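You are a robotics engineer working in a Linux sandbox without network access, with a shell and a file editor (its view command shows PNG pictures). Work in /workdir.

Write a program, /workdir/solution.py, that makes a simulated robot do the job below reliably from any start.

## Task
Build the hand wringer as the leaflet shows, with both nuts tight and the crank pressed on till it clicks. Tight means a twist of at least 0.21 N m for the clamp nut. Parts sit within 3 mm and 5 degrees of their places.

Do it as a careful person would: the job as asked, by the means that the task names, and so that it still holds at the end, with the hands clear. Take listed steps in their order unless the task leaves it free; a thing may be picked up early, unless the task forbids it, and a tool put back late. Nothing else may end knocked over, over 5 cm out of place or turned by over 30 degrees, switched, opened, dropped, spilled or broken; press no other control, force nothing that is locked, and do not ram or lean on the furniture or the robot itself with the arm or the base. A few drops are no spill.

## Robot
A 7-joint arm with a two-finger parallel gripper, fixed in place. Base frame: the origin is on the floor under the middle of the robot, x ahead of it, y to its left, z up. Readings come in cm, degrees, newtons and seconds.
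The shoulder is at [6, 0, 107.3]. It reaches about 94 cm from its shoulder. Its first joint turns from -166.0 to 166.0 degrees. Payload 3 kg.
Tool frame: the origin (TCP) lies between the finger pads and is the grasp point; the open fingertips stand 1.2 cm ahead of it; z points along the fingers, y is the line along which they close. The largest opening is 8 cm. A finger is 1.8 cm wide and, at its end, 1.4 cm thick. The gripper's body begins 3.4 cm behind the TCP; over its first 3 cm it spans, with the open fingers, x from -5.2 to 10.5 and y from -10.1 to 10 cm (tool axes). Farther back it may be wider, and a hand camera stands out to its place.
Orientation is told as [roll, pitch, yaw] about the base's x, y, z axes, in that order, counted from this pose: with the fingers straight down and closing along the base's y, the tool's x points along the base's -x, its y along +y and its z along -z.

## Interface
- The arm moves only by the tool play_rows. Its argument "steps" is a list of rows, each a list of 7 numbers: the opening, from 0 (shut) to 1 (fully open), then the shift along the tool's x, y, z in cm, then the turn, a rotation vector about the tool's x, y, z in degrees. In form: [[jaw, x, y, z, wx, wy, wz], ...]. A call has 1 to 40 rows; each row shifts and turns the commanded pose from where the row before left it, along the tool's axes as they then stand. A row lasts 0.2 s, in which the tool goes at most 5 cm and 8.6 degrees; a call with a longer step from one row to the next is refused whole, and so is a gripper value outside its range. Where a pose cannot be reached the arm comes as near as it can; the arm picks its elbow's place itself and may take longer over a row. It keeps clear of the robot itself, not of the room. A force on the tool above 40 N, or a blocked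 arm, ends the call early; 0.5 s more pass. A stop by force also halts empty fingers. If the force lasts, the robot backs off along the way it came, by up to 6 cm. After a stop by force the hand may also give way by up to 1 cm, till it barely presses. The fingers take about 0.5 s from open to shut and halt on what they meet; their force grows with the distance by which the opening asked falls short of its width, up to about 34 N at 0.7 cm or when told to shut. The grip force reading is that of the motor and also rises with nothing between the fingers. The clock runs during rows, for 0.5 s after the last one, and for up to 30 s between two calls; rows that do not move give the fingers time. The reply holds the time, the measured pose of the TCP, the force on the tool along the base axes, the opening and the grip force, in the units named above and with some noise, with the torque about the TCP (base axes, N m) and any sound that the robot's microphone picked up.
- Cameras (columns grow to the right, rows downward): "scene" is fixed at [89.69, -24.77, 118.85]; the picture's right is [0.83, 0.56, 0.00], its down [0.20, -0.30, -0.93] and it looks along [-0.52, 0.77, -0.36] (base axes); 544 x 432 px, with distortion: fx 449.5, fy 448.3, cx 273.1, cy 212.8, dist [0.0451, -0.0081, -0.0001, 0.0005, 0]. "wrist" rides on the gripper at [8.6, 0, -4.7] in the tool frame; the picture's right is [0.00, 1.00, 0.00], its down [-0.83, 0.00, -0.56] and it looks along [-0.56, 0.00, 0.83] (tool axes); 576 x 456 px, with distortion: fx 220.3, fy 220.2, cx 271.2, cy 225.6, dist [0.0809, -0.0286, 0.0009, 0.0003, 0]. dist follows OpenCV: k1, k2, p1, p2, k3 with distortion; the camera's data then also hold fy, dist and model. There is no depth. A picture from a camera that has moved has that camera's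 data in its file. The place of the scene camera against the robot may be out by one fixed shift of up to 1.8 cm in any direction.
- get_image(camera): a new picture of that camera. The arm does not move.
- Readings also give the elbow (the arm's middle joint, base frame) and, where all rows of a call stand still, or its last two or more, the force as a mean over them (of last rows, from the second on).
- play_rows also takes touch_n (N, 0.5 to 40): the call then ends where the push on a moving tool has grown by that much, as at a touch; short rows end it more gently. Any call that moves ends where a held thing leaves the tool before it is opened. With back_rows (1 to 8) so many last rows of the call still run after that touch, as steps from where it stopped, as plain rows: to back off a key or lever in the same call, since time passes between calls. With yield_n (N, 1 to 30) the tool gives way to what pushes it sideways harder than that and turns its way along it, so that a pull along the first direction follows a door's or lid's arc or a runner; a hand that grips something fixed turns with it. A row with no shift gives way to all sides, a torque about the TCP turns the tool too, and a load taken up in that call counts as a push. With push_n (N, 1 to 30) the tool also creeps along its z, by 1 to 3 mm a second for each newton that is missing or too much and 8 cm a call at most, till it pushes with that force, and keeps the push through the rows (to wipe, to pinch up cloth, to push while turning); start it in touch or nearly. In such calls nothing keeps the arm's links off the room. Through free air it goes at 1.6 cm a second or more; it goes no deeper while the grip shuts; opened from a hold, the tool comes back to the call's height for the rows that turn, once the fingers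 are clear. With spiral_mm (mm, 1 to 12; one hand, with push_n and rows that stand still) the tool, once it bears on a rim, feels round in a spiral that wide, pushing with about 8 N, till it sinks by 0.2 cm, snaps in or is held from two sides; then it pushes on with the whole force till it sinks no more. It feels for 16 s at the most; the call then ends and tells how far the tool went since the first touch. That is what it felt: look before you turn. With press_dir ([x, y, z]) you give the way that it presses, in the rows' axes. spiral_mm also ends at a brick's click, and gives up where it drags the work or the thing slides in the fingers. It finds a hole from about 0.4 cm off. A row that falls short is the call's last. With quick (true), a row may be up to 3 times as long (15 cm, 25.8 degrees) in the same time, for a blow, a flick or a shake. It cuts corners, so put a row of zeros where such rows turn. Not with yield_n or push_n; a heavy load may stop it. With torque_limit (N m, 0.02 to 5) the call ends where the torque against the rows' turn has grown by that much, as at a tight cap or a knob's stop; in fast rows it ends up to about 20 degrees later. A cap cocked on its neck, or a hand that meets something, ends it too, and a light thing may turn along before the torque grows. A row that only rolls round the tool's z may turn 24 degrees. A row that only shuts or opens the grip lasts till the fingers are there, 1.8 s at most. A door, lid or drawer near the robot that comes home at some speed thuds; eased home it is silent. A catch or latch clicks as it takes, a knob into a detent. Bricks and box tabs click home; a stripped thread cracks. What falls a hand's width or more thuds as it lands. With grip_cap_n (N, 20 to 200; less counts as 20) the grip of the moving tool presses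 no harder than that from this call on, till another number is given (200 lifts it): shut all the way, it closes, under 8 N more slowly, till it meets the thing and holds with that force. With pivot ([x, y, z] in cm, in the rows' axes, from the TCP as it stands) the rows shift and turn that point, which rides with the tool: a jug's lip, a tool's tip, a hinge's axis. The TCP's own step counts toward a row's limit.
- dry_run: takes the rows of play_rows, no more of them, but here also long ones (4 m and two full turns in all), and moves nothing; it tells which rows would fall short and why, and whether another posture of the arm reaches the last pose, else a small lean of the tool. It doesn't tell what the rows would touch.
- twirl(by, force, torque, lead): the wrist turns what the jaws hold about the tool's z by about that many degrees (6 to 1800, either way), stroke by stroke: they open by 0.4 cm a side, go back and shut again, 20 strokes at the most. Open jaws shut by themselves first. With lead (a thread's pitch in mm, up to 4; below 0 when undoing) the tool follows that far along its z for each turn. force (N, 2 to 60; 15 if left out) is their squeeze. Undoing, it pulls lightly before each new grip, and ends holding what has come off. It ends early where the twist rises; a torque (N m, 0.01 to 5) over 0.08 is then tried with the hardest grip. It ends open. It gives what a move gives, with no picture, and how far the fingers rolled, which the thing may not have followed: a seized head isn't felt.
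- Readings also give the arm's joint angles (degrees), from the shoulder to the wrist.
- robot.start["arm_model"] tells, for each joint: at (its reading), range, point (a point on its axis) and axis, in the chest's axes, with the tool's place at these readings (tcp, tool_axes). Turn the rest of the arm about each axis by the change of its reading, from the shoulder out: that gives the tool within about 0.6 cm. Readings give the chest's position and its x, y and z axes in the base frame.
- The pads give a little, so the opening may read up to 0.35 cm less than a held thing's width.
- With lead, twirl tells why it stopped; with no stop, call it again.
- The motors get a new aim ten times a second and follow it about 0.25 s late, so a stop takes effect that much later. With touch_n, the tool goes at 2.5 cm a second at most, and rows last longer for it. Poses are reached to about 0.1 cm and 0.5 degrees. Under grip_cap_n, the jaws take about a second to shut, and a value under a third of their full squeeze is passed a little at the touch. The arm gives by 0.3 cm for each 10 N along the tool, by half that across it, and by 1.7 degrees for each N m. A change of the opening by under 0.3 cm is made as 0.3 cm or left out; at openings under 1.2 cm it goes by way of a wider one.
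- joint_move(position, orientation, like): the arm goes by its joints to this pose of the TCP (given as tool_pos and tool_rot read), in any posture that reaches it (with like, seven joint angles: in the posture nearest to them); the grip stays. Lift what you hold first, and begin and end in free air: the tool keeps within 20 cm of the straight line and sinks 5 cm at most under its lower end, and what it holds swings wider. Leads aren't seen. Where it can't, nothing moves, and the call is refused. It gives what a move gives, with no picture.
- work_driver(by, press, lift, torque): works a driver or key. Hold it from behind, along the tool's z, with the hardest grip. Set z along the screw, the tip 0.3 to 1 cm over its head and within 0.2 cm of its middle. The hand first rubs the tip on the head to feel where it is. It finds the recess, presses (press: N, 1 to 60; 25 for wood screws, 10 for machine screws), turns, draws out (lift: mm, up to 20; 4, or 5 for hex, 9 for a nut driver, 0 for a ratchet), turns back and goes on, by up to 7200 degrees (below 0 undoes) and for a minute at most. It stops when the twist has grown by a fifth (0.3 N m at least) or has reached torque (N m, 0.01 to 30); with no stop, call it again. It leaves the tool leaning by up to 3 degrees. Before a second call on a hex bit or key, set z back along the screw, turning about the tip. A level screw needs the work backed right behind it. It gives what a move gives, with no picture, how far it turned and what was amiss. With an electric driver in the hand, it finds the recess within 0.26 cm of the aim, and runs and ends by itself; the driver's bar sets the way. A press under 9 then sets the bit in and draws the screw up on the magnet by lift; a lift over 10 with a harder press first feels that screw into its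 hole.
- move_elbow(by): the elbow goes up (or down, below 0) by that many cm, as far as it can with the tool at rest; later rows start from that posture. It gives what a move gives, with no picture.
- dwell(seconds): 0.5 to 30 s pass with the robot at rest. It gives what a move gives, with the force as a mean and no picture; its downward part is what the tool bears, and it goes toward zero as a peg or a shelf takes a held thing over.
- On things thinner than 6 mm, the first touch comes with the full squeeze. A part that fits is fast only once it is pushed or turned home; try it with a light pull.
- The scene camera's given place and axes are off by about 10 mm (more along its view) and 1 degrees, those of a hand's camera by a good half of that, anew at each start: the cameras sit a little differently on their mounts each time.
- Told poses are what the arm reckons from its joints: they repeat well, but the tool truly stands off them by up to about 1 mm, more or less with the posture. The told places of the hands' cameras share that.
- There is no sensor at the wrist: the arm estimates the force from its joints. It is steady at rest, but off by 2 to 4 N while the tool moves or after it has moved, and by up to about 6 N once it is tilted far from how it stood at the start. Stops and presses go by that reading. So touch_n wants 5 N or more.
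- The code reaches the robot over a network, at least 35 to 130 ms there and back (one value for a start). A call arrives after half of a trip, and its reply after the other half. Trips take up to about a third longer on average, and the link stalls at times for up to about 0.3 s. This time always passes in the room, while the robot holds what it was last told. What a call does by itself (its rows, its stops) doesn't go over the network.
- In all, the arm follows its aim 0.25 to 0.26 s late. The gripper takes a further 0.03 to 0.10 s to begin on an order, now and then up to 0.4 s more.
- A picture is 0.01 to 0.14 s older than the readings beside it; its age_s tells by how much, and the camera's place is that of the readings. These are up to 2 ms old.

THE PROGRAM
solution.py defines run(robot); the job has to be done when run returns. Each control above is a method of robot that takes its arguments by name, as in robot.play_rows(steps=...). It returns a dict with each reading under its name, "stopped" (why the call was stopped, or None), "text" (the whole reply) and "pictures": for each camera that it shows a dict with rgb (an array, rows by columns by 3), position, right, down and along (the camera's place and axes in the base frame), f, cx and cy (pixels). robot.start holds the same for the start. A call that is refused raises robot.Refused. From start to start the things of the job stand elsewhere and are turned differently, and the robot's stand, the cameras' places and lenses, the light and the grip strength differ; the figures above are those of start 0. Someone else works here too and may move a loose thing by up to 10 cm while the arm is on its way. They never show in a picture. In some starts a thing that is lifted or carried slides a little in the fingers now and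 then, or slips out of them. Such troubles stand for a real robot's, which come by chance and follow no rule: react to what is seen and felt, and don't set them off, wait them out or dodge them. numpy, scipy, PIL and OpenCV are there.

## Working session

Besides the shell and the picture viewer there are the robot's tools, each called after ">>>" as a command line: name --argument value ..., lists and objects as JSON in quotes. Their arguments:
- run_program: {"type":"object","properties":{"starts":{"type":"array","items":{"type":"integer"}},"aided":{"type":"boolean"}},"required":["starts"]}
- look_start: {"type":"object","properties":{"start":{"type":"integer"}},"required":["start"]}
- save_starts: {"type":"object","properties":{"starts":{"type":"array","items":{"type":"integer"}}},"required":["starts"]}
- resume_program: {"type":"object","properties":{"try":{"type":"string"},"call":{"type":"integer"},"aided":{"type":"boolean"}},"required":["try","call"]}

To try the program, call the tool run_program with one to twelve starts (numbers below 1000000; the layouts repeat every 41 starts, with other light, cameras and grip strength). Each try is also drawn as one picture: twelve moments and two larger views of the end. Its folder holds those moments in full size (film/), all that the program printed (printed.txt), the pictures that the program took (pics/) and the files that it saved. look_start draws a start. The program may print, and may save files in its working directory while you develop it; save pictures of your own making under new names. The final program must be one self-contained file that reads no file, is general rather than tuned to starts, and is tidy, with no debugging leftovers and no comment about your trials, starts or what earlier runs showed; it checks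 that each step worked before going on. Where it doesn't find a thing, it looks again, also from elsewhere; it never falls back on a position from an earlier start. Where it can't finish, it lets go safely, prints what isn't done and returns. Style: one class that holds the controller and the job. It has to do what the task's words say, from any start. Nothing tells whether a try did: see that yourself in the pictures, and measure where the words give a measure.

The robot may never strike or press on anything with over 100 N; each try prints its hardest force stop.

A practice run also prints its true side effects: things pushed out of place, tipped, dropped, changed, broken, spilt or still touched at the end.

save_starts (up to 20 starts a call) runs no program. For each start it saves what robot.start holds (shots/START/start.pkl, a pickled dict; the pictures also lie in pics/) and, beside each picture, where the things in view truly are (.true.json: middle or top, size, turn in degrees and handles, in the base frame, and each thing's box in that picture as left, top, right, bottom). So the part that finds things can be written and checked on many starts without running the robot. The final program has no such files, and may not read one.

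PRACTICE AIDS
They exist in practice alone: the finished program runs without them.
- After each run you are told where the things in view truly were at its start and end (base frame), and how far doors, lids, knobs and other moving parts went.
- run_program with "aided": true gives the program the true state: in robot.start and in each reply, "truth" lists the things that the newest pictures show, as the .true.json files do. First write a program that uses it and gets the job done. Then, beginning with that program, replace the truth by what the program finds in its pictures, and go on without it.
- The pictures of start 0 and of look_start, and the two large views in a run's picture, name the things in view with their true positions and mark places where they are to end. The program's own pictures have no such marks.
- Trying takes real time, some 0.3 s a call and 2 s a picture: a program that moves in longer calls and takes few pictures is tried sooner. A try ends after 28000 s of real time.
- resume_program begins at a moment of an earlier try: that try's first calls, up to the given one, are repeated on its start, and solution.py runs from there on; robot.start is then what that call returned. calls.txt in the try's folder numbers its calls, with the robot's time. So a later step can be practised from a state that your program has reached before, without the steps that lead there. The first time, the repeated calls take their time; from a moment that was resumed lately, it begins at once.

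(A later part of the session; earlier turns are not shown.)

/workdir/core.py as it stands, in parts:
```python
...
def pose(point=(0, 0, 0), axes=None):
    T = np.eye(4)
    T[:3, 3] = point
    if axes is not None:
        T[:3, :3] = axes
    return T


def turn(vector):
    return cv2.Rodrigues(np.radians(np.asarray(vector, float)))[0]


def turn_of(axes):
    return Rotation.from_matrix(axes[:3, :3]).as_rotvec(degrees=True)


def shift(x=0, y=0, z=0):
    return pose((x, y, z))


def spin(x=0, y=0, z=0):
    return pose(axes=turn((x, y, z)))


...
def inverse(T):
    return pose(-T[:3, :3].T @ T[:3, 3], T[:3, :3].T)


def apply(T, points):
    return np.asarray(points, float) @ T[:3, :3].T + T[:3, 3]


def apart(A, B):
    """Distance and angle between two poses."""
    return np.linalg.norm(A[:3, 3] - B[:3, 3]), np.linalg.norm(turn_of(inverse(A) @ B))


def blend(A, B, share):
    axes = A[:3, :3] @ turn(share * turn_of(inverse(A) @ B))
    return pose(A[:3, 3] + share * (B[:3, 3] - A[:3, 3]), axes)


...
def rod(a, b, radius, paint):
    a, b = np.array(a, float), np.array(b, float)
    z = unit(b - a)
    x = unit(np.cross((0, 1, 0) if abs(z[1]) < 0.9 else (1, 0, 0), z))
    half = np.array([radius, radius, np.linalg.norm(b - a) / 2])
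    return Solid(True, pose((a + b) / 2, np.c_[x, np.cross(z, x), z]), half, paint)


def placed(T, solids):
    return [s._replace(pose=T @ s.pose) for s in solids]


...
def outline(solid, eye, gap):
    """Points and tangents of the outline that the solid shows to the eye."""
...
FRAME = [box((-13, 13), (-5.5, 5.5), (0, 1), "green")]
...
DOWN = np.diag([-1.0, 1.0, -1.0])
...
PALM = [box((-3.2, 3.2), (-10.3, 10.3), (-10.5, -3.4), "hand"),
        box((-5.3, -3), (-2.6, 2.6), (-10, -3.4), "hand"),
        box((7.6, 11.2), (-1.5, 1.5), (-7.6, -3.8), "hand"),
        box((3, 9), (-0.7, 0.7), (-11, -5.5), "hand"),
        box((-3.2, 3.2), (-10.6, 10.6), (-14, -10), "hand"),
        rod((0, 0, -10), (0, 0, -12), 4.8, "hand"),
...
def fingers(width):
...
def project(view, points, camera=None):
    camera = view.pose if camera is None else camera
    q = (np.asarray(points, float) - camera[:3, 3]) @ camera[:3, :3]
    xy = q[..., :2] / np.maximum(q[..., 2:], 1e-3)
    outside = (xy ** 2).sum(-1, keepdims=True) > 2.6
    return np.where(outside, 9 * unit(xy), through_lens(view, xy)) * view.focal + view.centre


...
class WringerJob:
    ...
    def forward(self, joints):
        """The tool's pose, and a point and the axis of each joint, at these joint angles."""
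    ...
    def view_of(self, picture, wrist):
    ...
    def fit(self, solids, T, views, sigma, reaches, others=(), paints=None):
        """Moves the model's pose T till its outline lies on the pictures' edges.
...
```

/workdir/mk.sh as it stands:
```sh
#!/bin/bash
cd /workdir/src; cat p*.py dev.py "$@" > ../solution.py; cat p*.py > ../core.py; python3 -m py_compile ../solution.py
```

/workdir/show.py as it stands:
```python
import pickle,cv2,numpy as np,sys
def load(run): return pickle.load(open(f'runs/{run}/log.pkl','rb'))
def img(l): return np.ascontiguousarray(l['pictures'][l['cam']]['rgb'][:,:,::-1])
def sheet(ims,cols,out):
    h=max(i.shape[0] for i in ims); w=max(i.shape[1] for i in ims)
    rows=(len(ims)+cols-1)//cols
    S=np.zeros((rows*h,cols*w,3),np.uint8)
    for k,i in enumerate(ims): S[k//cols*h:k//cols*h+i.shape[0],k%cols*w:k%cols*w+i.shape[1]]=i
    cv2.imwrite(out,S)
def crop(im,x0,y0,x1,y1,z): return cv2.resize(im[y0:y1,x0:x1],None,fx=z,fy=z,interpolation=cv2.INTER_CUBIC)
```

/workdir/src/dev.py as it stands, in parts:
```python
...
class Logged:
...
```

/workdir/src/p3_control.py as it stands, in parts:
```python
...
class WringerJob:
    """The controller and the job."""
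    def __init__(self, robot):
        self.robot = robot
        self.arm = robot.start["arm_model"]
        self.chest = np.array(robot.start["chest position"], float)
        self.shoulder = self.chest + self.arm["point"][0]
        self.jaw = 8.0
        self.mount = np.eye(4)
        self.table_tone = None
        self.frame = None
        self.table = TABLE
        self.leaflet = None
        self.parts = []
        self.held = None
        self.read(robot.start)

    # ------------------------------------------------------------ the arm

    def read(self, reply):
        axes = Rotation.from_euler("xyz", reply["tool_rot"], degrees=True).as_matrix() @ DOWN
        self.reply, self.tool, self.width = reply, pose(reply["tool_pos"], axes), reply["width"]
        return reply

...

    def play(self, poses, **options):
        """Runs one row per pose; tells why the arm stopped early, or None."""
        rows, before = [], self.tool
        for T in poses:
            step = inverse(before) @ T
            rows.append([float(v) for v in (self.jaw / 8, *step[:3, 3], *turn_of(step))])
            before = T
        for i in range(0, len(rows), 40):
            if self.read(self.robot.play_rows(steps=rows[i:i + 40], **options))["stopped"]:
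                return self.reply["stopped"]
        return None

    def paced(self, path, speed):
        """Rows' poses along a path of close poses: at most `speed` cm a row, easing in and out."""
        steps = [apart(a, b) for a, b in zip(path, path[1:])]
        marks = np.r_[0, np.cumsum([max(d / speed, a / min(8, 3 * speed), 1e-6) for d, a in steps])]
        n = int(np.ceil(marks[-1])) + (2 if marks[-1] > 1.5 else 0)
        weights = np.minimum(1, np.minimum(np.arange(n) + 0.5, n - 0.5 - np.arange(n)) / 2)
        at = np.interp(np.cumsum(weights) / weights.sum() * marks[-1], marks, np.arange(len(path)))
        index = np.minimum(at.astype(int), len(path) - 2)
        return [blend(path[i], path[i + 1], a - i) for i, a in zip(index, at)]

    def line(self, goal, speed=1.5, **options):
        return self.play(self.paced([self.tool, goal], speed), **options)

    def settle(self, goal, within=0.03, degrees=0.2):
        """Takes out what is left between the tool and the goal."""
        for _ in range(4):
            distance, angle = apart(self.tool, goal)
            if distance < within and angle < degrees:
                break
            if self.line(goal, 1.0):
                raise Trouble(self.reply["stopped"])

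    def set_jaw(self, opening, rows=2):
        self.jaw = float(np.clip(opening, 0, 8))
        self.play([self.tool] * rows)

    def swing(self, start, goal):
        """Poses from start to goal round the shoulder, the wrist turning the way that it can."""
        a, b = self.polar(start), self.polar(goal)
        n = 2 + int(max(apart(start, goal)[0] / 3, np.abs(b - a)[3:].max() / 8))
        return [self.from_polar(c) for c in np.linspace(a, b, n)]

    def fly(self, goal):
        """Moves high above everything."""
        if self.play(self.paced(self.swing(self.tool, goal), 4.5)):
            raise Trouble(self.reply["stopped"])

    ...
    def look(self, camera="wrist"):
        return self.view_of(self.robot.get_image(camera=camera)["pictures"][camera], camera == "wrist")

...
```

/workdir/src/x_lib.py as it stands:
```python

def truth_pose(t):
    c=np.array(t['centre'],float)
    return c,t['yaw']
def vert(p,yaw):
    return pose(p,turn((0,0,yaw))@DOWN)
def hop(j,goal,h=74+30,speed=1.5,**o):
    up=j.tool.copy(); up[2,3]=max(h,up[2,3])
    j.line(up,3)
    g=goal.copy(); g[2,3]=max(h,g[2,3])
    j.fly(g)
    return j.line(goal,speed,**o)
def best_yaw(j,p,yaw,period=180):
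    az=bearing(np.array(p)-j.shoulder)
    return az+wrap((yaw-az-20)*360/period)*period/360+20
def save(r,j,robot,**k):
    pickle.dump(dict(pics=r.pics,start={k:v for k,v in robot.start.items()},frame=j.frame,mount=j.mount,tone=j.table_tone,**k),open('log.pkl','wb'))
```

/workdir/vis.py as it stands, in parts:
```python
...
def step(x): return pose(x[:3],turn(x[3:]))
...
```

```bash
cd /workdir && cat runs/011_start3/printed.txt; python3 -c "
from show import *
L=load('010_start3')
sheet([img(l) for l in L['pics'][:6]],3,'pics/a.png')"
```

```text
fly [-0.01 -0.03  0.01] [ 0.1 -0.   0. ] [-0.6, -0.9, -0.8]
zero [-0.01 -0.01  0.01] [0. 0. 0.] [-0.8, -1.1, -0.8]
zero [-0.01  0.    0.01] [0. 0. 0.] [-0.9, -1.1, -0.9]
zero [-0.01 -0.01  0.01] [0. 0. 0.] [-0.9, -1.1, -0.9]
zero4 [-0.01  0.    0.02] [0. 0. 0.] [-0.8, -1.1, -0.9]
zero4 [-0.01 -0.01  0.01] [0. 0. 0.] [-1.0, -1.1, -0.9]
y.01 [-0.01 -0.01  0.02] [0. 0. 0.] [-0.9, -1.1, -0.9]
y.01 [-0.01 -0.02  0.01] [0. 0. 0.] [-0.9, -1.1, -1.0]
y.01 [-0.01 -0.04  0.02] [0. 0. 0.] [-0.9, -1.1, -0.9]
y.01 [-0.01 -0.04  0.01] [0. 0. 0.] [-0.9, -1.1, -0.9]
y.01 [ 0.02  0.01 -0.01] [0. 0. 0.] [-1.1, -0.6, -0.9]
y.05 [0.01 0.04 0.  ] [0. 0. 0.] [-0.9, -0.4, -0.2]
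y.05 [ 0.01 -0.01  0.01] [0. 0. 0.] [-1.0, -0.4, -0.2]
y.05 [0.05 0.05 0.02] [0. 0. 0.] [-1.1, -1.0, -0.2]
y.05 [ 0.04 -0.01  0.02] [0. 0. 0.] [-1.2, -1.0, -0.2]
y.05 [ 0.05  0.04 -0.01] [0. 0. 0.] [-1.1, -0.1, -1.2]
x.05 [-0.    0.04  0.  ] [0. 0. 0.] [-1.2, -0.1, -1.2]
x.05 [0.06 0.01 0.01] [0. 0. 0.] [-0.9, -1.0, -1.2]
x.05 [0.02 0.01 0.03] [0. 0. 0.] [-0.8, -1.1, -1.3]
x.05 [ 0.06  0.04 -0.01] [0. 0. 0.] [-1.2, -1.2, -1.2]
x.05 [0.02 0.04 0.  ] [0. 0. 0.] [-1.0, -1.2, -1.3]
y.2 [0.03 0.05 0.  ] [0. 0. 0.] [-0.7, -1.5, -1.7]
y.2 [0.06 0.02 0.02] [0. 0. 0.] [-1.2, -0.8, -2.0]
y.2 [-0.03  0.05  0.04] [-0.  -0.1  0. ] [-1.4, -0.5, -0.5]
y.2 [-0.02 -0.03  0.01] [0. 0. 0.] [-0.9, -1.0, -0.5]
y.2+3 [ 0.02 -0.02  0.01] [0. 0. 0.] [-1.4, 0.3, -1.9]
y.2+3 [ 0.05 -0.03  0.02] [0. 0. 0.] [-0.5, -0.4, -0.5]
y.2+3 [0.   0.02 0.  ] [0. 0. 0.] [-0.9, -2.0, 0.3]
y.2+3 [0.04 0.02 0.02] [0. 0. 0.] [-1.6, -2.4, -1.0]
z-1 [ 0.04  0.01 -0.05] [0. 0. 0.] [-1.2, -0.6, 0.3]
z-1 [ 0.06 -0.01 -0.06] [0. 0. 0.] [-1.2, -0.8, -0.5]
z-1 [-0.02  0.01  0.  ] [0. 0. 0.] [-1.2, -1.3, -0.7]
z-1 [ 0.01  0.02 -0.02] [0. 0. 0.] [-0.5, -1.0, -0.2]
z-1 [-0.01  0.02 -0.03] [0. 0. 0.] [-0.2, 0.3, -0.5]
z-1 touch [ 0.    0.03 -0.07] [0. 0. 0.] [-1.7, 0.0, 1.1]
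z-1 touch [ 0.02  0.02 -0.02] [0. 0. 0.] [-1.5, -1.8, -1.2]
z-1 touch [0.05 0.01 0.  ] [0. 0. 0.] [-1.1, -1.8, 0.1]
z-1 touch [-0.02  0.04 -0.02] [0. 0. 0.] [-2.6, 0.1, -1.5]
rz.1 [ 0.02  0.03 -0.01] [0.  0.  0.1] [-2.2, 0.5, -0.8]
rz.1 [ 0.02  0.04 -0.01] [0.  0.  0.2] [-2.2, 0.6, -0.8]
rz.1 [ 0.02  0.03 -0.01] [0.  0.  0.3] [-2.2, 0.6, -0.8]
rz.1 [ 0.02  0.04 -0.01] [ 0.   0.  -0.1] [-2.6, 0.3, 0.1]
fly [-0.09  0.    0.01] [0.  0.1 0. ] [-0.2, -0.2, -0.8]
zero [-0.06  0.   -0.01] [0.  0.1 0. ] [-0.1, -0.2, -0.6]
fly [-0.02  0.04 -0.02] [-0.1   0.28 -0.2 ] [-1.7, -1.0, -0.9]
zero [-0.02  0.02 -0.01] [ 0.03  0.22 -0.3 ] [-1.6, -0.9, -0.9]
fly [-0.04  0.03  0.  ] [-0.21  0.09 -0.2 ] [-1.5, -1.0, -1.0]
zero [-0.04  0.05 -0.01] [-0.14  0.01 -0.2 ] [-1.4, -0.9, -1.1]
```

View /workdir/pics/a.png

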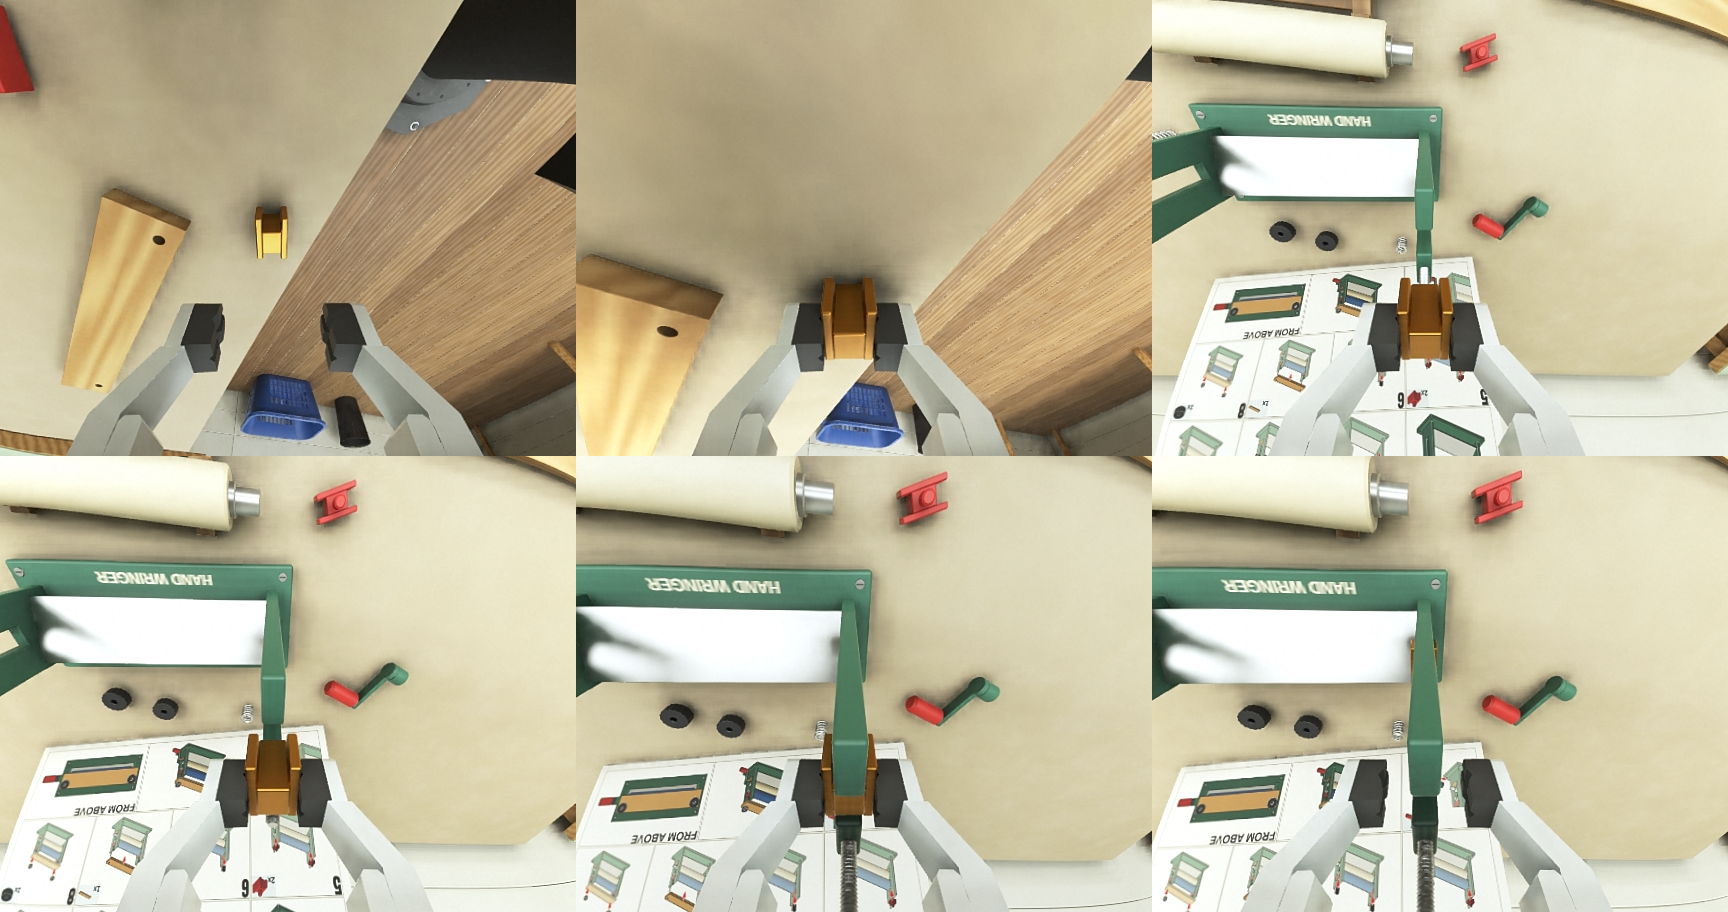

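```bash
cd /workdir && python3 - <<'EOF'
import re
p='src/p3_control.py'; s=open(p).read()
old=s[s.index("    def play(self, poses"):s.index("    def paced(self")]
new='''    def play(self, poses, **options):
        """Runs one row per pose; tells why the arm stopped early, or None."""
        for i in range(0, len(poses), 40):
            rows = []
            for T in poses[i:i + 40]:
                step, self.aim = inverse(self.aim) @ T, T
                rows.append([float(v) for v in (self.jaw / 8, *step[:3, 3], *turn_of(step))])
            self.read(self.robot.play_rows(steps=rows, **options))
            distance, angle = apart(self.aim, self.tool)
            strayed = self.reply["stopped"] or distance > 0.4 or angle > 1.5 or set(options) - {"touch_n"}
            self.aim = self.tool if strayed else blend(self.aim, self.tool, 0.2)
            if self.reply["stopped"]:
                return self.reply["stopped"]
        return None

'''
s=s.replace(old,new)
s=s.replace("self.paced([self.tool, goal], speed)","self.paced([self.aim, goal], speed)")
old=s[s.index("    def settle(self"):s.index("    def set_jaw(")]
s=s.replace(old,"")
s=s.replace("self.play([self.tool] * rows)","self.play([self.aim] * rows)")
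s=s.replace("self.swing(self.tool, goal)","self.swing(self.aim, goal)")
s=s.replace("        self.read(robot.start)\n","        self.read(robot.start)\n        self.aim = self.tool\n")
open(p,'w').write(s)
EOF
cat > src/e_3.py <<'EOF'
def run(robot):
    r=Logged(robot); j=WringerJob(r); r.verbose=False
    F=shift(60.03,9.99,74)@spin(z=-90); j.frame=F
    def say(t): print(t,'#',r.n,j.reply['tool_pos'],'F',j.reply['ft_force'],'M',j.reply['wrist_torque'],'w',j.width,j.reply['stopped'])
    try:
        for (p,yaw),side in ((((36.4,30.3),-159),-1),(((41.0,-8.3),-14),1)):
            y=best_yaw(j,(*p,74),yaw+90)
            j.jaw=4
            hop(j,vert((*p,74+8),y),speed=2.5)
            j.line(vert((*p,74+2.0),y),1.0)
            j.set_jaw(0,3)
            g=lambda z: vert(apply(F,(side*11,0,z)),0)
            hop(j,g(20))
            j.line(g(16.8),0.4,touch_n=6); say('block')
            j.set_jaw(3,3)
        for c,z in (((49.38,7.9),8.0),((43.0,8.5),11.8)):
            R=shift(*c,76.7)@spin(z=-95)
            G=shift(x=-1.8)@pose(axes=turn((0,0,180))@DOWN)
            j.jaw=5.6
            hop(j,shift(z=8)@R@G,speed=2.5); j.look()
            j.line(R@G,1.0)
            j.set_jaw(0,3); say('grip'); j.look()
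            g=lambda z: F@shift(z=z)@G
            hop(j,g(22)); say('hover'); j.look()
            j.line(g(19),1); j.look()
            j.line(g(z-0.5),0.4,touch_n=6); say('down'); j.look()
            j.set_jaw(5,3); say('open')
        for (p,yaw),side in ((((50.3,26.0),16),-1),(((58.6,-12.8),154),1)):
            y=best_yaw(j,(*p,74),yaw+90)
            j.jaw=4
            hop(j,vert((*p,74+8),y),speed=2.5); j.look()
            j.line(vert((*p,74+1.8),y),1.0)
            j.set_jaw(0,3); say('grip'); j.look()
            g=lambda z: vert(apply(F,(side*11,0,z)),0)
            hop(j,g(20))
            j.line(g(16.7),0.4,touch_n=6); say('block')
            j.set_jaw(3,3); j.look()
        for p,side in (((72.7,17.7),-1),((57.9,-7.4),1)):
            y=0 if side<0 else 90
            j.jaw=3
            hop(j,vert((*p,74+8),y),speed=2.5); j.look()
            j.line(vert((*p,74+2.0),y),1.0)
            j.set_jaw(0,3); say('grip'); j.look()
            g=lambda z: vert(apply(F,(side*11,0,z)),0)
            hop(j,g(20)); j.look()
            j.line(g(16.7),0.4,touch_n=6); say('spring'); j.look()
            j.set_jaw(3,3); j.look()
        j.line(shift(z=10)@j.aim,2); j.look()
    finally:
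        save(r,j,robot)
EOF
./mk.sh x_lib.py e_3.py
```

```text
(no output)
```

>>> run_program --starts '[3]' --aided true

```text
start 3: the program ran to its end; ended at 201 s after 110 calls; force stops 0; side effects: none; picture: runs/012_start3/film.png
truly, at the start (base frame, cm): drive roller middle [49.3, 7.0, 76.7], turned 175.0 degrees; top roller middle [43.0, 8.5, 76.7], turned 175.0 degrees; bronze block middle [36.4, 30.3, 75.1], turned -159.0 degrees; pressure block middle [50.3, 26.0, 75.4], turned 16.0 degrees; pressure spring middle [72.7, 17.7, 75.2], turned -72.0 degrees; bronze block middle [41.0, -8.3, 75.1], turned -14.0 degrees; pressure block middle [58.6, -12.8, 75.4], turned 154.0 degrees; pressure spring middle [57.9, -7.4, 75.2], turned 55.0 degrees; wringer beam middle [45.8, 43.9, 74.6], turned 80.0 degrees; clamp nut middle [72.0, 6.7, 74.8], turned 95.0 degrees; clamp nut middle [70.3, 1.0, 74.8], turned 142.0 degrees; wringer crank middle [67.5, 32.5, 75.0], turned -32.0 degrees; roller rest middle [46.0, 8.2, 74.7], turned -95.0 degrees; wringer leaflet middle [87.3, 8.8, 87.3], turned -84.0 degrees
truly, at the end (base frame, cm): drive roller middle [60.0, 9.1, 82.4], turned 0.0 degrees; top roller middle [60.0, 9.9, 86.1], turned 180.0 degrees; pressure block middle [60.0, 21.0, 88.3], turned -90.0 degrees; pressure spring middle [72.7, 17.7, 75.2], turned -72.0 degrees; bronze block middle [60.0, -1.0, 80.5], turned -90.0 degrees; pressure block middle [60.0, -1.1, 88.3], turned 90.0 degrees; pressure spring middle [60.0, -1.0, 89.9], turned -28.0 degrees; wringer beam middle [45.8, 43.9, 74.6], turned 80.0 degrees; clamp nut middle [72.0, 6.7, 74.8], turned 95.0 degrees; clamp nut middle [70.3, 1.0, 74.8],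 turned 142.0 degrees; wringer crank middle [67.5, 32.5, 75.0], turned -32.0 degrees; roller rest middle [46.0, 8.2, 74.7], turned -95.0 degrees; wringer leaflet middle [87.3, 8.8, 87.3], turned -84.0 degrees
42, 82.15] [0.1, 0.1, 90.1] F [-2.2, -1.4, 0.3] M [0.53, -0.29, -0.05] w 3.0 0.1 q [-3, 22, -4, 132, 3, 26, -101] hardest press of base, trunk or arm so far: 41 N stops so far: 1
  #98 play_rows {'steps': 9} t 184.8 p [57.85, -7.44, 76.06] [0.0, 0.1, 90.0] F [-1.9, 0.0, 0.0] M [0.31, -0.19, -0.06] w 3.0 0.0 q [-5, 31, -3, 130, 4, 19, -101] hardest press of base, trunk or arm so far: 41 N stops so far: 1
  #99 play_rows {'steps': 3} t 186.3 p [57.84, -7.44, 76.06] [0.0, 0.1, 90.0] F [-1.0, 0.2, -0.2] M [0.29, -0.12, -0.05] w 1.42 41.0 q [-5, 31, -3, 130, 4, 19, -101] hardest press of base, trunk or arm so far: 41 N stops so far: 1
grip # 99 [57.84, -7.44, 76.06] F [-1.0, 0.2, -0.2] M [0.29, -0.12, -0.05] w 1.42 None
  #101 play_rows {'steps': 12} t 189.4 p [57.89, -7.42, 104.07] [0.0, 0.1, 89.9] F [-1.7, -0.5, -2.1] M [0.1, -0.13, -0.13] w 1.42 41.0 q [-4, -2, -4, 126, 0, 56, -98] hardest press of base, trunk or arm so far: 41 N stops so far: 1
  #102 play_rows {'steps': 14} t 193.0 p [60.09, -1.0, 104.05] [-0.2, 0.2, 0.4] F [-1.8, -1.4, -1.1] M [0.4, -0.25, -0.15] w 1.42 41.0 q [-1, 1, 0, 122, 0, 57, -1] hardest press of base, trunk or arm so far: 41 N stops so far: 1
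  #103 play_rows {'steps': 9} t 195.4 p [60.11, -0.98, 94.01] [-0.2, 0.1, -0.1] F [0.3, 0.1, -0.3] M [0.09, 0.05, -0.15] w 1.42 41.0 q [-1, 9, 0, 128, 0, 43, -1] hardest press of base, trunk or arm so far: 41 N stops so far: 1
  #105 play_rows {'steps': 11, 'touch_n': 6} t 197.3 p [60.08, -0.99, 93.23] [-0.2, 0.2, -0.1] F [-1.5, -0.8, -0.8] M [0.2, -0.19, -0.24] w 1.42 41.2 q [-1, 10, 0, 128, 0, 42, -1] hardest press of base, trunk or arm so far: 41 N stops so far: 1 stopped in row 5: the force on the tool changed by as much as was asked; the commanded pose now lies on the row's line, as far along as the tool got
spring # 105 [60.08, -0.99, 93.23] F [-1.5, -0.8, -0.8] M [0.2, -0.19, -0.24] w 1.42 stopped in row 5: the force on the tool changed by as much as was asked; the commanded pose now lies on the row's line, as far along as the tool got
  #107 play_rows {'steps': 3} t 198.9 p [60.08, -0.99, 93.23] [-0.2, 0.2, -0.1] F [-1.5, -0.8, -0.7] M [0.2, -0.2, -0.23] w 3.02 0.0 q [-1, 10, 0, 128, 0, 42, -1] hardest press of base, trunk or arm so far: 41 N stops so far: 1
  #109 play_rows {'steps': 7} t 201.0 p [60.02, -1.03, 103.33] [-0.2, 0.1, -0.1] F [-1.5, -1.8, -1.1] M [0.36, -0.11, -0.05] w 3.02 0.0 q [-1, 1, 0, 123, 0, 56, -1] hardest press of base, trunk or arm so far: 41 N stops so far: 1
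```

```bash
cd /workdir && cut -c1-420 runs/012_start3/printed.txt | grep -v "stops so far: 1$" | head -50; python3 -c "
from show import *
L=load('012_start3')
P=L['pics']; print(len(P))
sheet([img(P[i]) for i in (0,1,2,3,4,9,11,12,16)],3,'pics/a.png')
sheet([img(P[i]) for i in (17,18,19,20,21,22,23,24,26)],3,'pics/b.png')"
```

```text
block # 9 [60.04, 20.99, 90.78] F [-1.1, -0.8, -1.7] M [0.32, -0.04, -0.07] w 1.82 None
  #10 play_rows {'steps': 3} t 25.0 p [60.04, 20.99, 90.78] [0.1, -0.1, 0.2] F [-1.0, -0.8, -1.0] M [0.32, -0.05, -0.07] w 3.02 0.1 q [13, 18, 9, 121, -4, 41, 24] heard: thud
  #19 play_rows {'steps': 11, 'touch_n': 6} t 47.1 p [60.06, -0.99, 93.04] [-0.1, 0.1, -0.1] F [-1.1, -1.1, -0.9] M [0.37, -0.09, -0.16] w 1.82 41.3 q [4, 10, -6, 128, 1, 42, -2] stopped in row 6: the force on the tool changed by as much as was asked; the commanded pose now lies on the row's line, as far along as the tool got
block # 19 [60.06, -0.99, 93.04] F [-1.1, -1.1, -0.9] M [0.37, -0.09, -0.16] w 1.82 stopped in row 6: the force on the tool changed by as much as was asked; the commanded pose now lies on the row's line, as far along as the tool got
  #20 play_rows {'steps': 3} t 48.5 p [60.06, -0.99, 93.03] [-0.1, 0.1, -0.1] F [-1.0, -1.1, -0.4] M [0.35, -0.1, -0.15] w 3.02 0.1 q [4, 10, -6, 128, 1, 42, -2] heard: thud
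grip # 26 [49.57, 9.7, 76.69] F [-0.8, -0.6, -2.3] M [0.14, -0.08, -0.1] w 3.72 None
hover # 30 [60.07, 11.8, 95.98] F [-1.6, -1.0, -5.1] M [0.21, -0.18, -0.22] w 3.72 None
  #34 play_rows {'steps': 31, 'touch_n': 6} t 76.1 p [60.03, 11.83, 82.5] [0.0, 0.1, 90.2] F [-2.5, -0.4, -4.3] M [0.39, -0.24, -0.05] w 3.72 40.9 q [14, 24, -2, 126, 1, 29, -79] stopped in row 29: the force on the tool changed by as much as was asked; the commanded pose now lies on the row's line, as far along as the tool got
down # 34 [60.03, 11.83, 82.5] F [-2.5, -0.4, -4.3] M [0.39, -0.24, -0.05] w 3.72 stopped in row 29: the force on the tool changed by as much as was asked; the commanded pose now lies on the row's line, as far along as the tool got
open # 36 [60.03, 11.83, 82.5] F [-3.1, -1.2, -1.4] M [0.26, -0.42, -0.09] w 5.02 None
grip # 42 [43.14, 10.33, 76.77] F [-0.4, -1.1, -1.0] M [0.13, 0.12, -0.12] w 3.73 None
hover # 46 [60.02, 11.79, 96.01] F [-1.6, 0.6, -3.8] M [0.19, -0.04, -0.05] w 3.73 None
  #50 play_rows {'steps': 22, 'touch_n': 6} t 103.6 p [60.06, 11.79, 86.22] [0.0, -0.1, 89.9] F [-1.3, -0.4, -2.2] M [0.53, -0.15, -0.03] w 3.73 41.1 q [14, 20, -1, 127, 1, 34, -78] stopped in row 21: the force on the tool changed by as much as was asked; the commanded pose now lies on the row's line, as far along as the tool got
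down # 50 [60.06, 11.79, 86.22] F [-1.3, -0.4, -2.2] M [0.53, -0.15, -0.03] w 3.73 stopped in row 21: the force on the tool changed by as much as was asked; the commanded pose now lies on the row's line, as far along as the tool got
open # 52 [60.05, 11.79, 86.22] F [-2.2, -0.8, -0.2] M [0.32, -0.29, -0.03] w 5.03 None
grip # 58 [50.32, 26.02, 75.73] F [-1.2, 0.5, -0.9] M [-0.03, -0.1, -0.18] w 1.82 None
  #63 play_rows {'steps': 11, 'touch_n': 6} t 127.4 p [60.02, 21.01, 92.7] [0.3, 0.1, -0.2] F [-2.4, 0.0, -0.2] M [0.12, -0.06, 0.03] w 1.82 41.2 q [17, 16, 4, 120, -1, 44, 22] stopped in row 7: the force on the tool changed by as much as was asked; the commanded pose now lies on the row's line, as far along as the tool got
block # 63 [60.02, 21.01, 92.7] F [-2.4, 0.0, -0.2] M [0.12, -0.06, 0.03] w 1.82 stopped in row 7: the force on the tool changed by as much as was asked; the commanded pose now lies on the row's line, as far along as the tool got
grip # 71 [58.73, -12.87, 75.93] F [-1.1, 0.3, -1.8] M [0.23, -0.1, -0.14] w 1.8 None
  #76 play_rows {'steps': 11, 'touch_n': 6} t 150.9 p [60.01, -0.99, 92.96] [-0.3, -0.1, 0.0] F [-0.7, -0.5, -0.6] M [0.31, 0.06, -0.12] w 1.8 41.0 q [2, 10, -3, 129, 0, 41, -1] stopped in row 6: the force on the tool changed by as much as was asked; the commanded pose now lies on the row's line, as far along as the tool got
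block # 76 [60.01, -0.99, 92.96] F [-0.7, -0.5, -0.6] M [0.31, 0.06, -0.12] w 1.8 stopped in row 6: the force on the tool changed by as much as was asked; the commanded pose now lies on the row's line, as far along as the tool got
  #83 play_rows {'steps': 9} t 161.7 p [73.07, 17.97, 78.28] [0.5, -0.9, 0.0] F [-1.4, -2.0, -0.9] M [0.41, -0.09, -0.01] w 3.0 0.1 q [13, 48, 2, 92, -2, 40, 16] the forearm leant on something, up to 42 N hardest press of base, trunk or arm so far: 41 N stops so far: 1 stopped in row 8: the arm was blocked (forearm on something outside); the commanded pose is now the measured one
grip # 84 [73.12, 17.99, 78.23] F [-1.5, -2.2, -0.5] M [0.22, -0.23, -0.03] w 0.0 None
  #90 play_rows {'steps': 11, 'touch_n': 6} t 172.5 p [60.05, 21.01, 92.46] [0.1, 0.2, 0.0] F [0.0, -0.6, -0.8] M [0.29, 0.01, -0.04] w 0.0 31.9 q [16, 16, 5, 120, -2, 44, 22] hardest press of base, trunk or arm so far: 41 N stops so far: 1 stopped in row 7: the force on the tool changed by as much as was asked; the commanded pose now lies on the row's line, as far along as the tool got
spring # 90 [60.05, 21.01, 92.46] F [0.0, -0.6, -0.8] M [0.29, 0.01, -0.04] w 0.0 stopped in row 7: the force on the tool changed by as much as was asked; the commanded pose now lies on the row's line, as far along as the tool got
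grip # 99 [57.84, -7.44, 76.06] F [-1.0, 0.2, -0.2] M [0.29, -0.12, -0.05] w 1.42 None
  #105 play_rows {'steps': 11, 'touch_n': 6} t 197.3 p [60.08, -0.99, 93.23] [-0.2, 0.2, -0.1] F [-1.5, -0.8, -0.8] M [0.2, -0.19, -0.24] w 1.42 41.2 q [-1, 10, 0, 128, 0, 42, -1] hardest press of base, trunk or arm so far: 41 N stops so far: 1 stopped in row 5: the force on the tool changed by as much as was asked; the commanded pose now lies on the row's line, as far along as the tool got
spring # 105 [60.08, -0.99, 93.23] F [-1.5, -0.8, -0.8] M [0.2, -0.19, -0.24] w 1.42 stopped in row 5: the force on the tool changed by as much as was asked; the commanded pose now lies on the row's line, as far along as the tool got
27
```

View /workdir/pics/a.png

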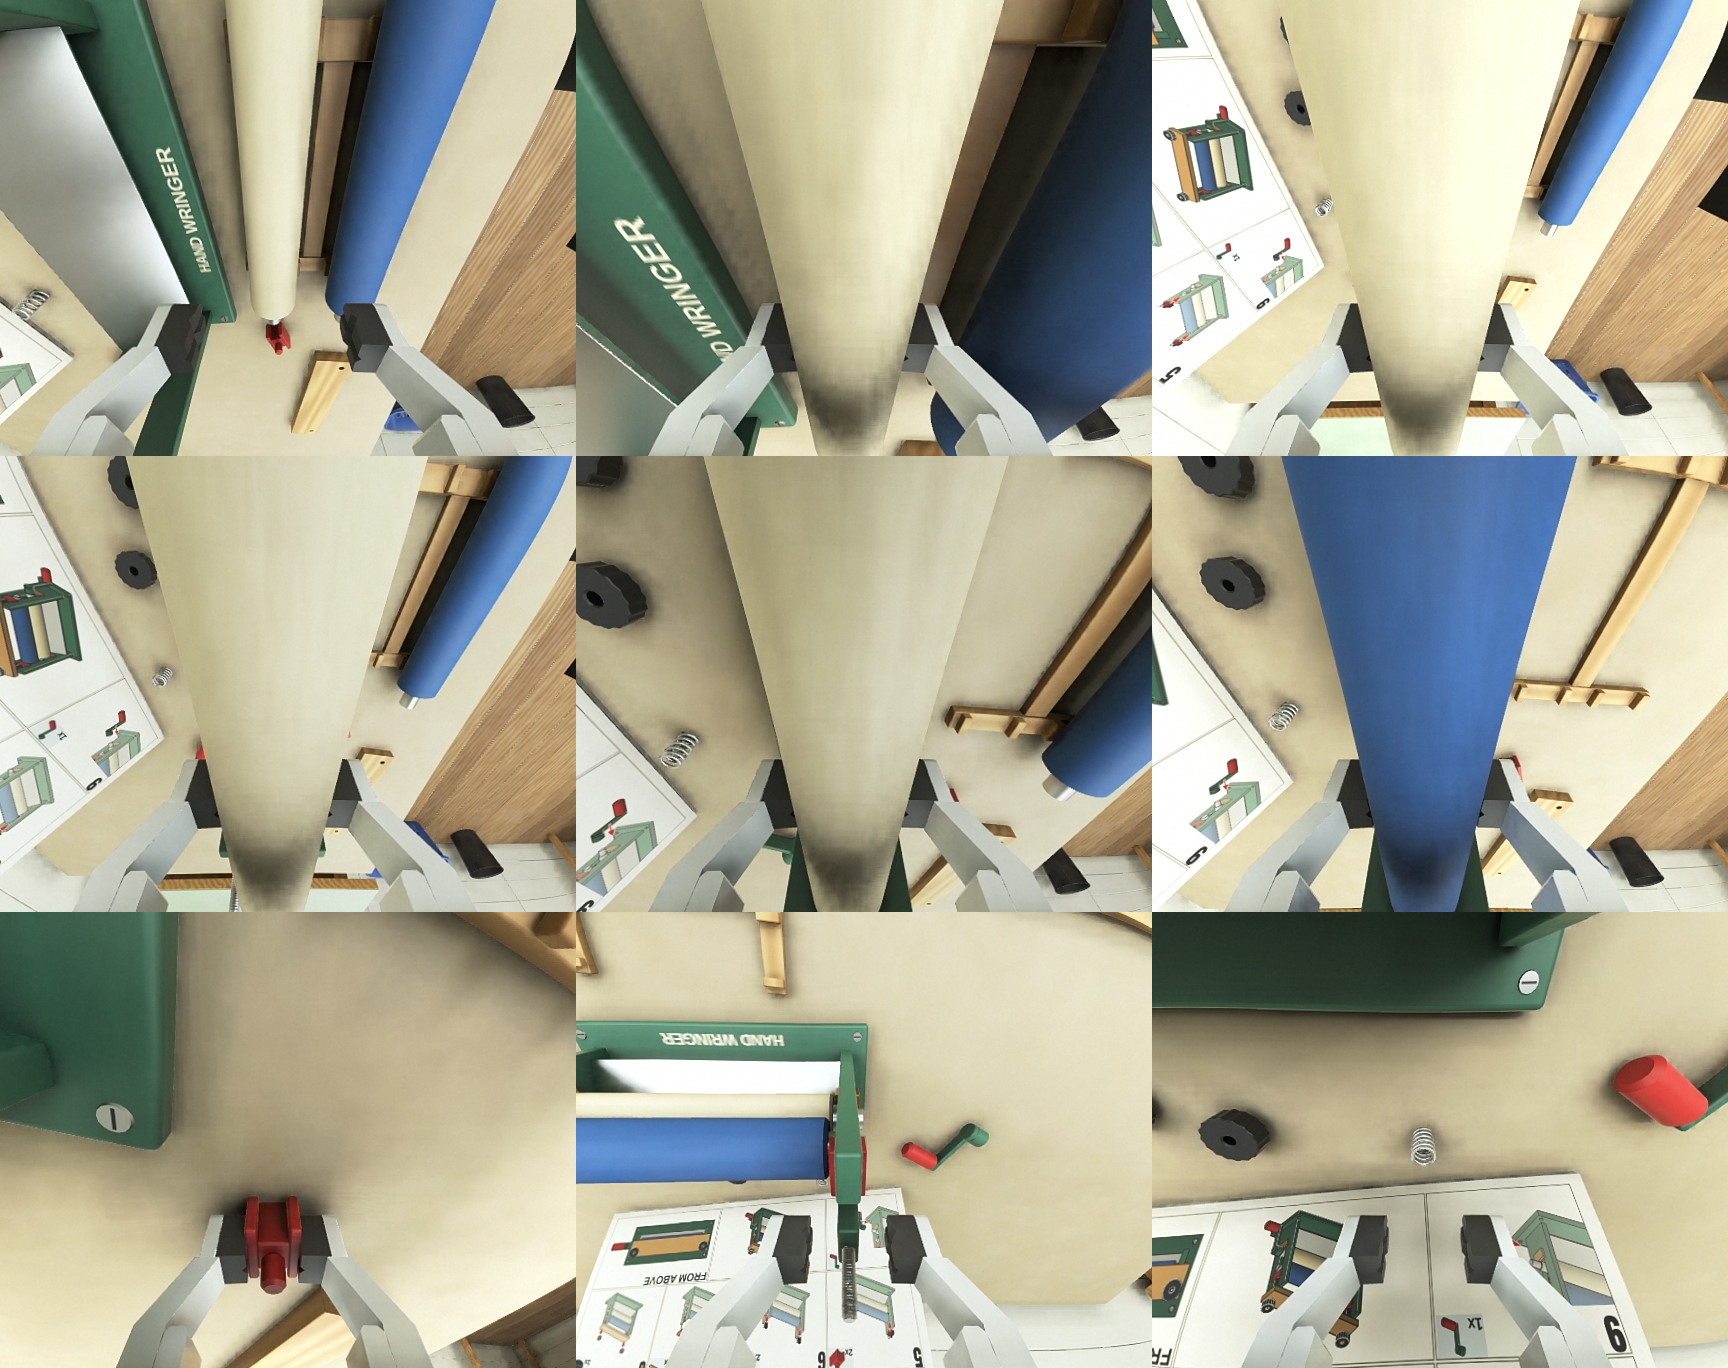

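View /workdir/runs/012_start3/film.png

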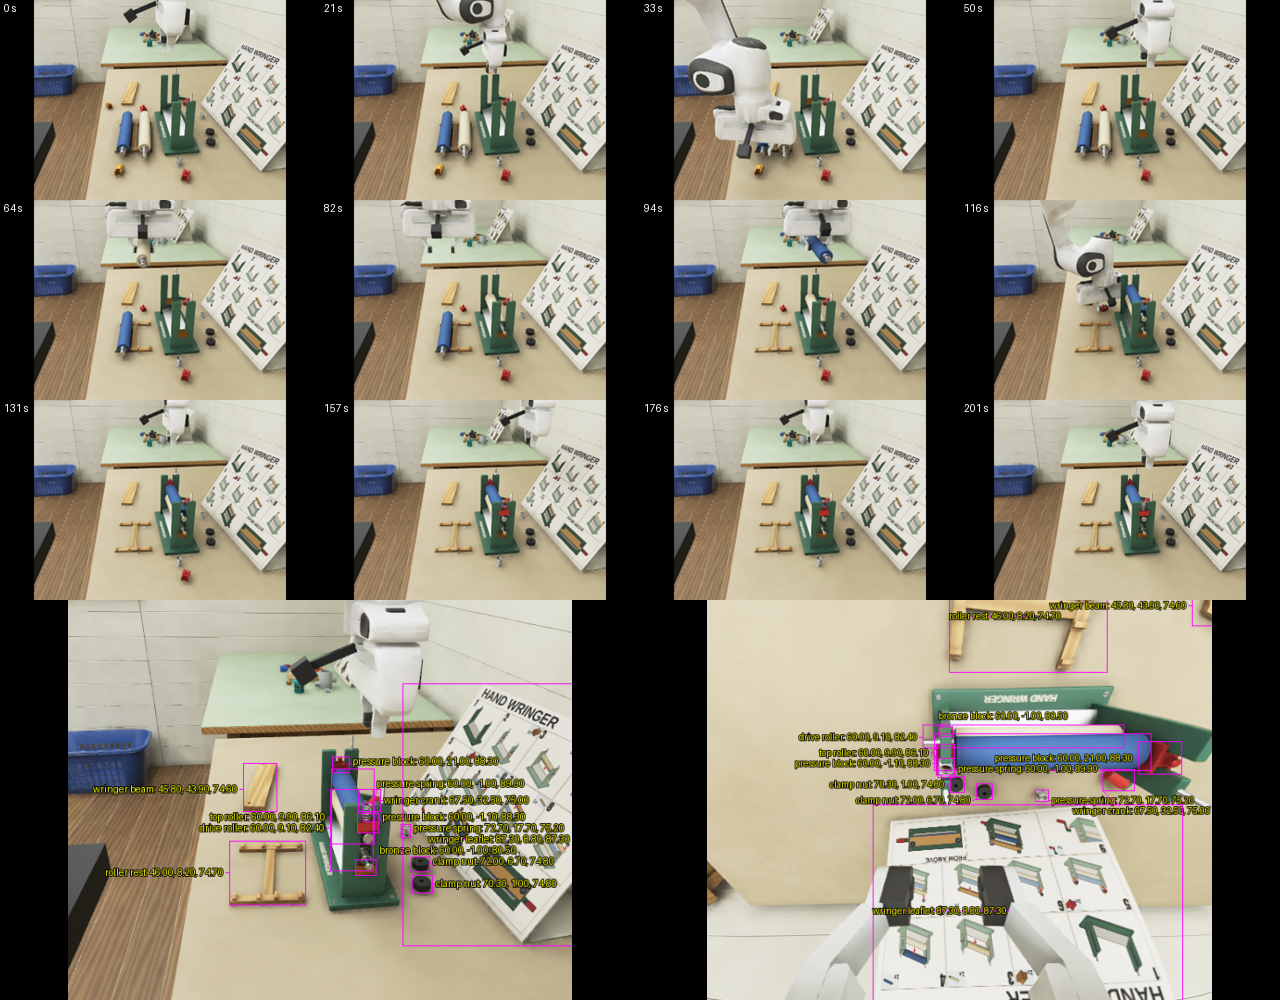

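```bash
cd /workdir
cat > src/e_4.py <<'EOF'
def run(robot):
    r=Logged(robot); j=WringerJob(r); Q=[]
    try:
        for T in (vert((45,-5,88),0),vert((45,-5,88),90),vert((30,25,85),40),shift(45,25,95)@spin(y=-30)@vert((0,0,0),0),shift(62,-12,90)@spin(x=-50)@vert((0,0,0),0),vert((55,12,100),180)):
            hop(j,T,speed=2); j.look('scene'); Q.append((j.reply['joint angles'],j.tool))
    finally:
        save(r,j,robot,Q=Q)
EOF
./mk.sh x_lib.py e_4.py; python3 -c "
import pickle
s=pickle.load(open('shots/3/start.pkl','rb'))
for k,v in s['arm_model'].items(): print(k,v)"
```

```text
at [2.03, -9.74, 0.2, 128.87, 0.03, 60.82, 2.22]
range [[-164.0, 164.0], [-99.0, 99.0], [-164.0, 164.0], [6.0, 174.0], [-164.0, 164.0], [-33.0, 179.0], [-209.0, 119.0]]
point [[6.0, 0.0, 0.0], [6.0, 0.0, 0.0], [0.66, -0.19, 31.14], [8.78, 0.13, 32.54], [46.31, 1.59, 21.05], [46.31, 1.59, 21.05], [55.11, 1.93, 10.35]]
axis [[0.0, 0.0, 1.0], [-0.0355, 0.9994, 0.0], [-0.169, -0.006, 0.9856], [-0.039, 0.9992, -0.0006], [0.8728, 0.0338, -0.4869], [-0.0388, 0.9993, -0.0002], [0.0007, -0.0001, -1.0]]
slides [False, False, False, False, False, False, False]
tcp [55.12, 1.93, 0.35]
tool_axes [[-1.0, -0.0001, -0.0007], [-0.0001, 1.0, -0.0001], [0.0007, -0.0001, -1.0]]
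```

>>> run_program --starts '[3]' --aided true

```text
start 3: the program ran to its end; ended at 45 s after 24 calls; force stops 1, the hardest at 52 N; side effects: none; picture: runs/013_start3/film.png
truly, at the start (base frame, cm): drive roller middle [49.3, 7.0, 76.7], turned 175.0 degrees; top roller middle [43.0, 8.5, 76.7], turned 175.0 degrees; bronze block middle [36.4, 30.3, 75.1], turned -159.0 degrees; pressure block middle [50.3, 26.0, 75.4], turned 16.0 degrees; pressure spring middle [72.7, 17.7, 75.2], turned -72.0 degrees; bronze block middle [41.0, -8.3, 75.1], turned -14.0 degrees; pressure block middle [58.6, -12.8, 75.4], turned 154.0 degrees; pressure spring middle [57.9, -7.4, 75.2], turned 55.0 degrees; wringer beam middle [45.8, 43.9, 74.6], turned 80.0 degrees; clamp nut middle [72.0, 6.7, 74.8], turned 95.0 degrees; clamp nut middle [70.3, 1.0, 74.8], turned 142.0 degrees; wringer crank middle [67.5, 32.5, 75.0], turned -32.0 degrees; roller rest middle [46.0, 8.2, 74.7], turned -95.0 degrees; wringer leaflet middle [87.3, 8.8, 87.3], turned -84.0 degrees
truly, at the end (base frame, cm): drive roller middle [49.3, 7.0, 76.7], turned 175.0 degrees; top roller middle [43.0, 8.5, 76.7], turned 175.0 degrees; bronze block middle [36.4, 30.3, 75.1], turned -159.0 degrees; pressure block middle [50.3, 26.0, 75.4], turned 16.0 degrees; pressure spring middle [72.7, 17.7, 75.2], turned -72.0 degrees; bronze block middle [41.0, -8.3, 75.1], turned -14.0 degrees; pressure block middle [58.6, -12.8, 75.4], turned 154.0 degrees; pressure spring middle [57.9, -7.4, 75.2], turned 55.0 degrees; wringer beam middle [45.8, 43.9, 74.6], turned 80.0 degrees; clamp nut middle [72.0, 6.7, 74.8], turned 95.0 degrees; clamp nut middle [70.3, 1.0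, 74.8], turned 142.0 degrees; wringer crank middle [67.5, 32.5, 75.0], turned -32.0 degrees; roller rest middle [46.0, 8.2, 74.7], turned -95.0 degrees; wringer leaflet middle [87.3, 8.8, 87.3], turned -84.0 degrees
  #19 play_rows {'steps': 10} t 36.0 p [62.26, -12.33, 97.38] [-46.2, -0.7, 0.4] F [-1.9, -1.7, -2.6] M [0.15, 0.03, 0.36] w 8.0 0.0 q [-47, 21, 50, 119, -69, 72, 40] stops so far: 1, the hardest at 52 N stopped in row 7: the force on the tool passed its limit at 52 N (the readings are from after the stop); the commanded pose is now the measured one
  #21 play_rows {'steps': 5} t 37.7 p [62.35, -12.18, 103.92] [-47.3, -0.7, 0.2] F [-1.2, -0.1, -0.5] M [0.2, 0.1, 0.21] w 8.0 0.1 q [-49, 13, 52, 118, -62, 73, 33] stops so far: 1, the hardest at 52 N
  #22 play_rows {'steps': 25} t 43.4 p [55.06, 12.17, 103.57] [1.1, 0.0, 179.9] F [-1.3, -1.2, -0.5] M [0.12, -0.02, -0.28] w 8.0 0.0 q [-42, -8, 54, 129, 7, 56, -171] stops so far: 1, the hardest at 52 N
  #23 play_rows {'steps': 4} t 44.8 p [54.94, 11.99, 99.98] [-0.1, -0.4, 179.9] F [0.7, -3.0, 0.5] M [0.54, 0.15, -0.06] w 8.0 0.0 q [-42, -4, 55, 132, 4, 50, -169] stops so far: 1, the hardest at 52 N
```

```bash
cd /workdir && ls runs | tail -5 && cat > armfit.py <<'EOF'
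from show import *
from core import *
L=load('013_start3')
class R: start=L['start']
j=WringerJob(R)
ims=[]
for l,(q,T) in zip(L['pics'],L['Q']):
    v=j.view_of(l['pictures']['scene'],False)
    F=shift(60.03,9.99,74)@spin(z=-90)
    F2,qq=j.fit(FRAME,F,[v],(2,2,2,1,1,1),(10,6,4,2))
    v.pose=F@inverse(F2)@v.pose
    tool,P,A=j.forward(q)
    print(np.round(q),np.round(tool[:3,3]-T[:3,3],2),qq)
    W=P[5]; z=A[4]; y=A[5]; x=np.cross(y,z); L5=pose(W,np.c_[x,y,z])
    z=A[6]; x=np.cross(y,z); L6=pose(W,np.c_[x,y,z])
    print(apply(inverse(L6),P[6]).round(1), apply(inverse(L6),tool[:3,3]).round(1))
    S=placed(L5,[rod((0,2,0),(0,12.5,0),5.5,'a'),rod((0,0,-26),(0,0,-19),5.5,'a'),rod((0,9,-19),(0,10,-3),3.3,'a')])
    S+=placed(L6,[rod((0,-4.5,0),(0,5,0),5.0,'a'),rod((-8.8,0,-8),(-8.8,0,5),4.5,'a')])
    S+=placed(T,PALM+fingers(8))
    im=cv2.resize(img(l),None,fx=1.5,fy=1.5)
    for s in S:
        p,_=outline(s,v.pose[:3,3],0.5)
        for u in project(v,p): cv2.circle(im,tuple(int(a) for a in np.rint(u*1.5)),1,(0,0,255) if s.paint=='a' else (255,0,255),-1)
    ims.append(im)
sheet(ims,2,'pics/a.png')
EOF
./mk.sh x_lib.py e_4.py; python3 armfit.py
```

```text
009_start6
010_start3
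011_start3
012_start3
013_start3
[ -2.  -4.  -6. 158.  -1.  26.  -7.] [-0.01  0.03 -0.  ] 0.9355828220858896
[-8.8  0.  10.7] [-8.8  0.  20.7]
[ 16.  -4. -24. 158.  -4.  26. -94.] [0.03 0.07 0.04] 0.7798165137614679
[-8.8  0.  10.7] [-8.8  0.  20.7]
[ 21.  -5.  27. 166.   7.  19.   1.] [-0.    0.01  0.04] 0.944954128440367
[-8.8  0.  10.7] [-8.8  0.  20.7]
[-29. -18.  66. 158. -15.   6.  53.] [-0.02 -0.02 -0.02] 0.9447852760736196
[-8.8  0.  10.7] [-8.8 -0.  20.7]
[-47.  21.  50. 119. -69.  72.  40.] [-0.  0. -0.] 0.8895705521472392
[-8.8  0.  10.7] [-8.8  0.  20.7]
[ -42.   -4.   55.  132.    4.   50. -169.] [ 0.01 -0.07  0.02] 0.941717791411043
[-8.8  0.  10.7] [-8.8  0.  20.7]
```

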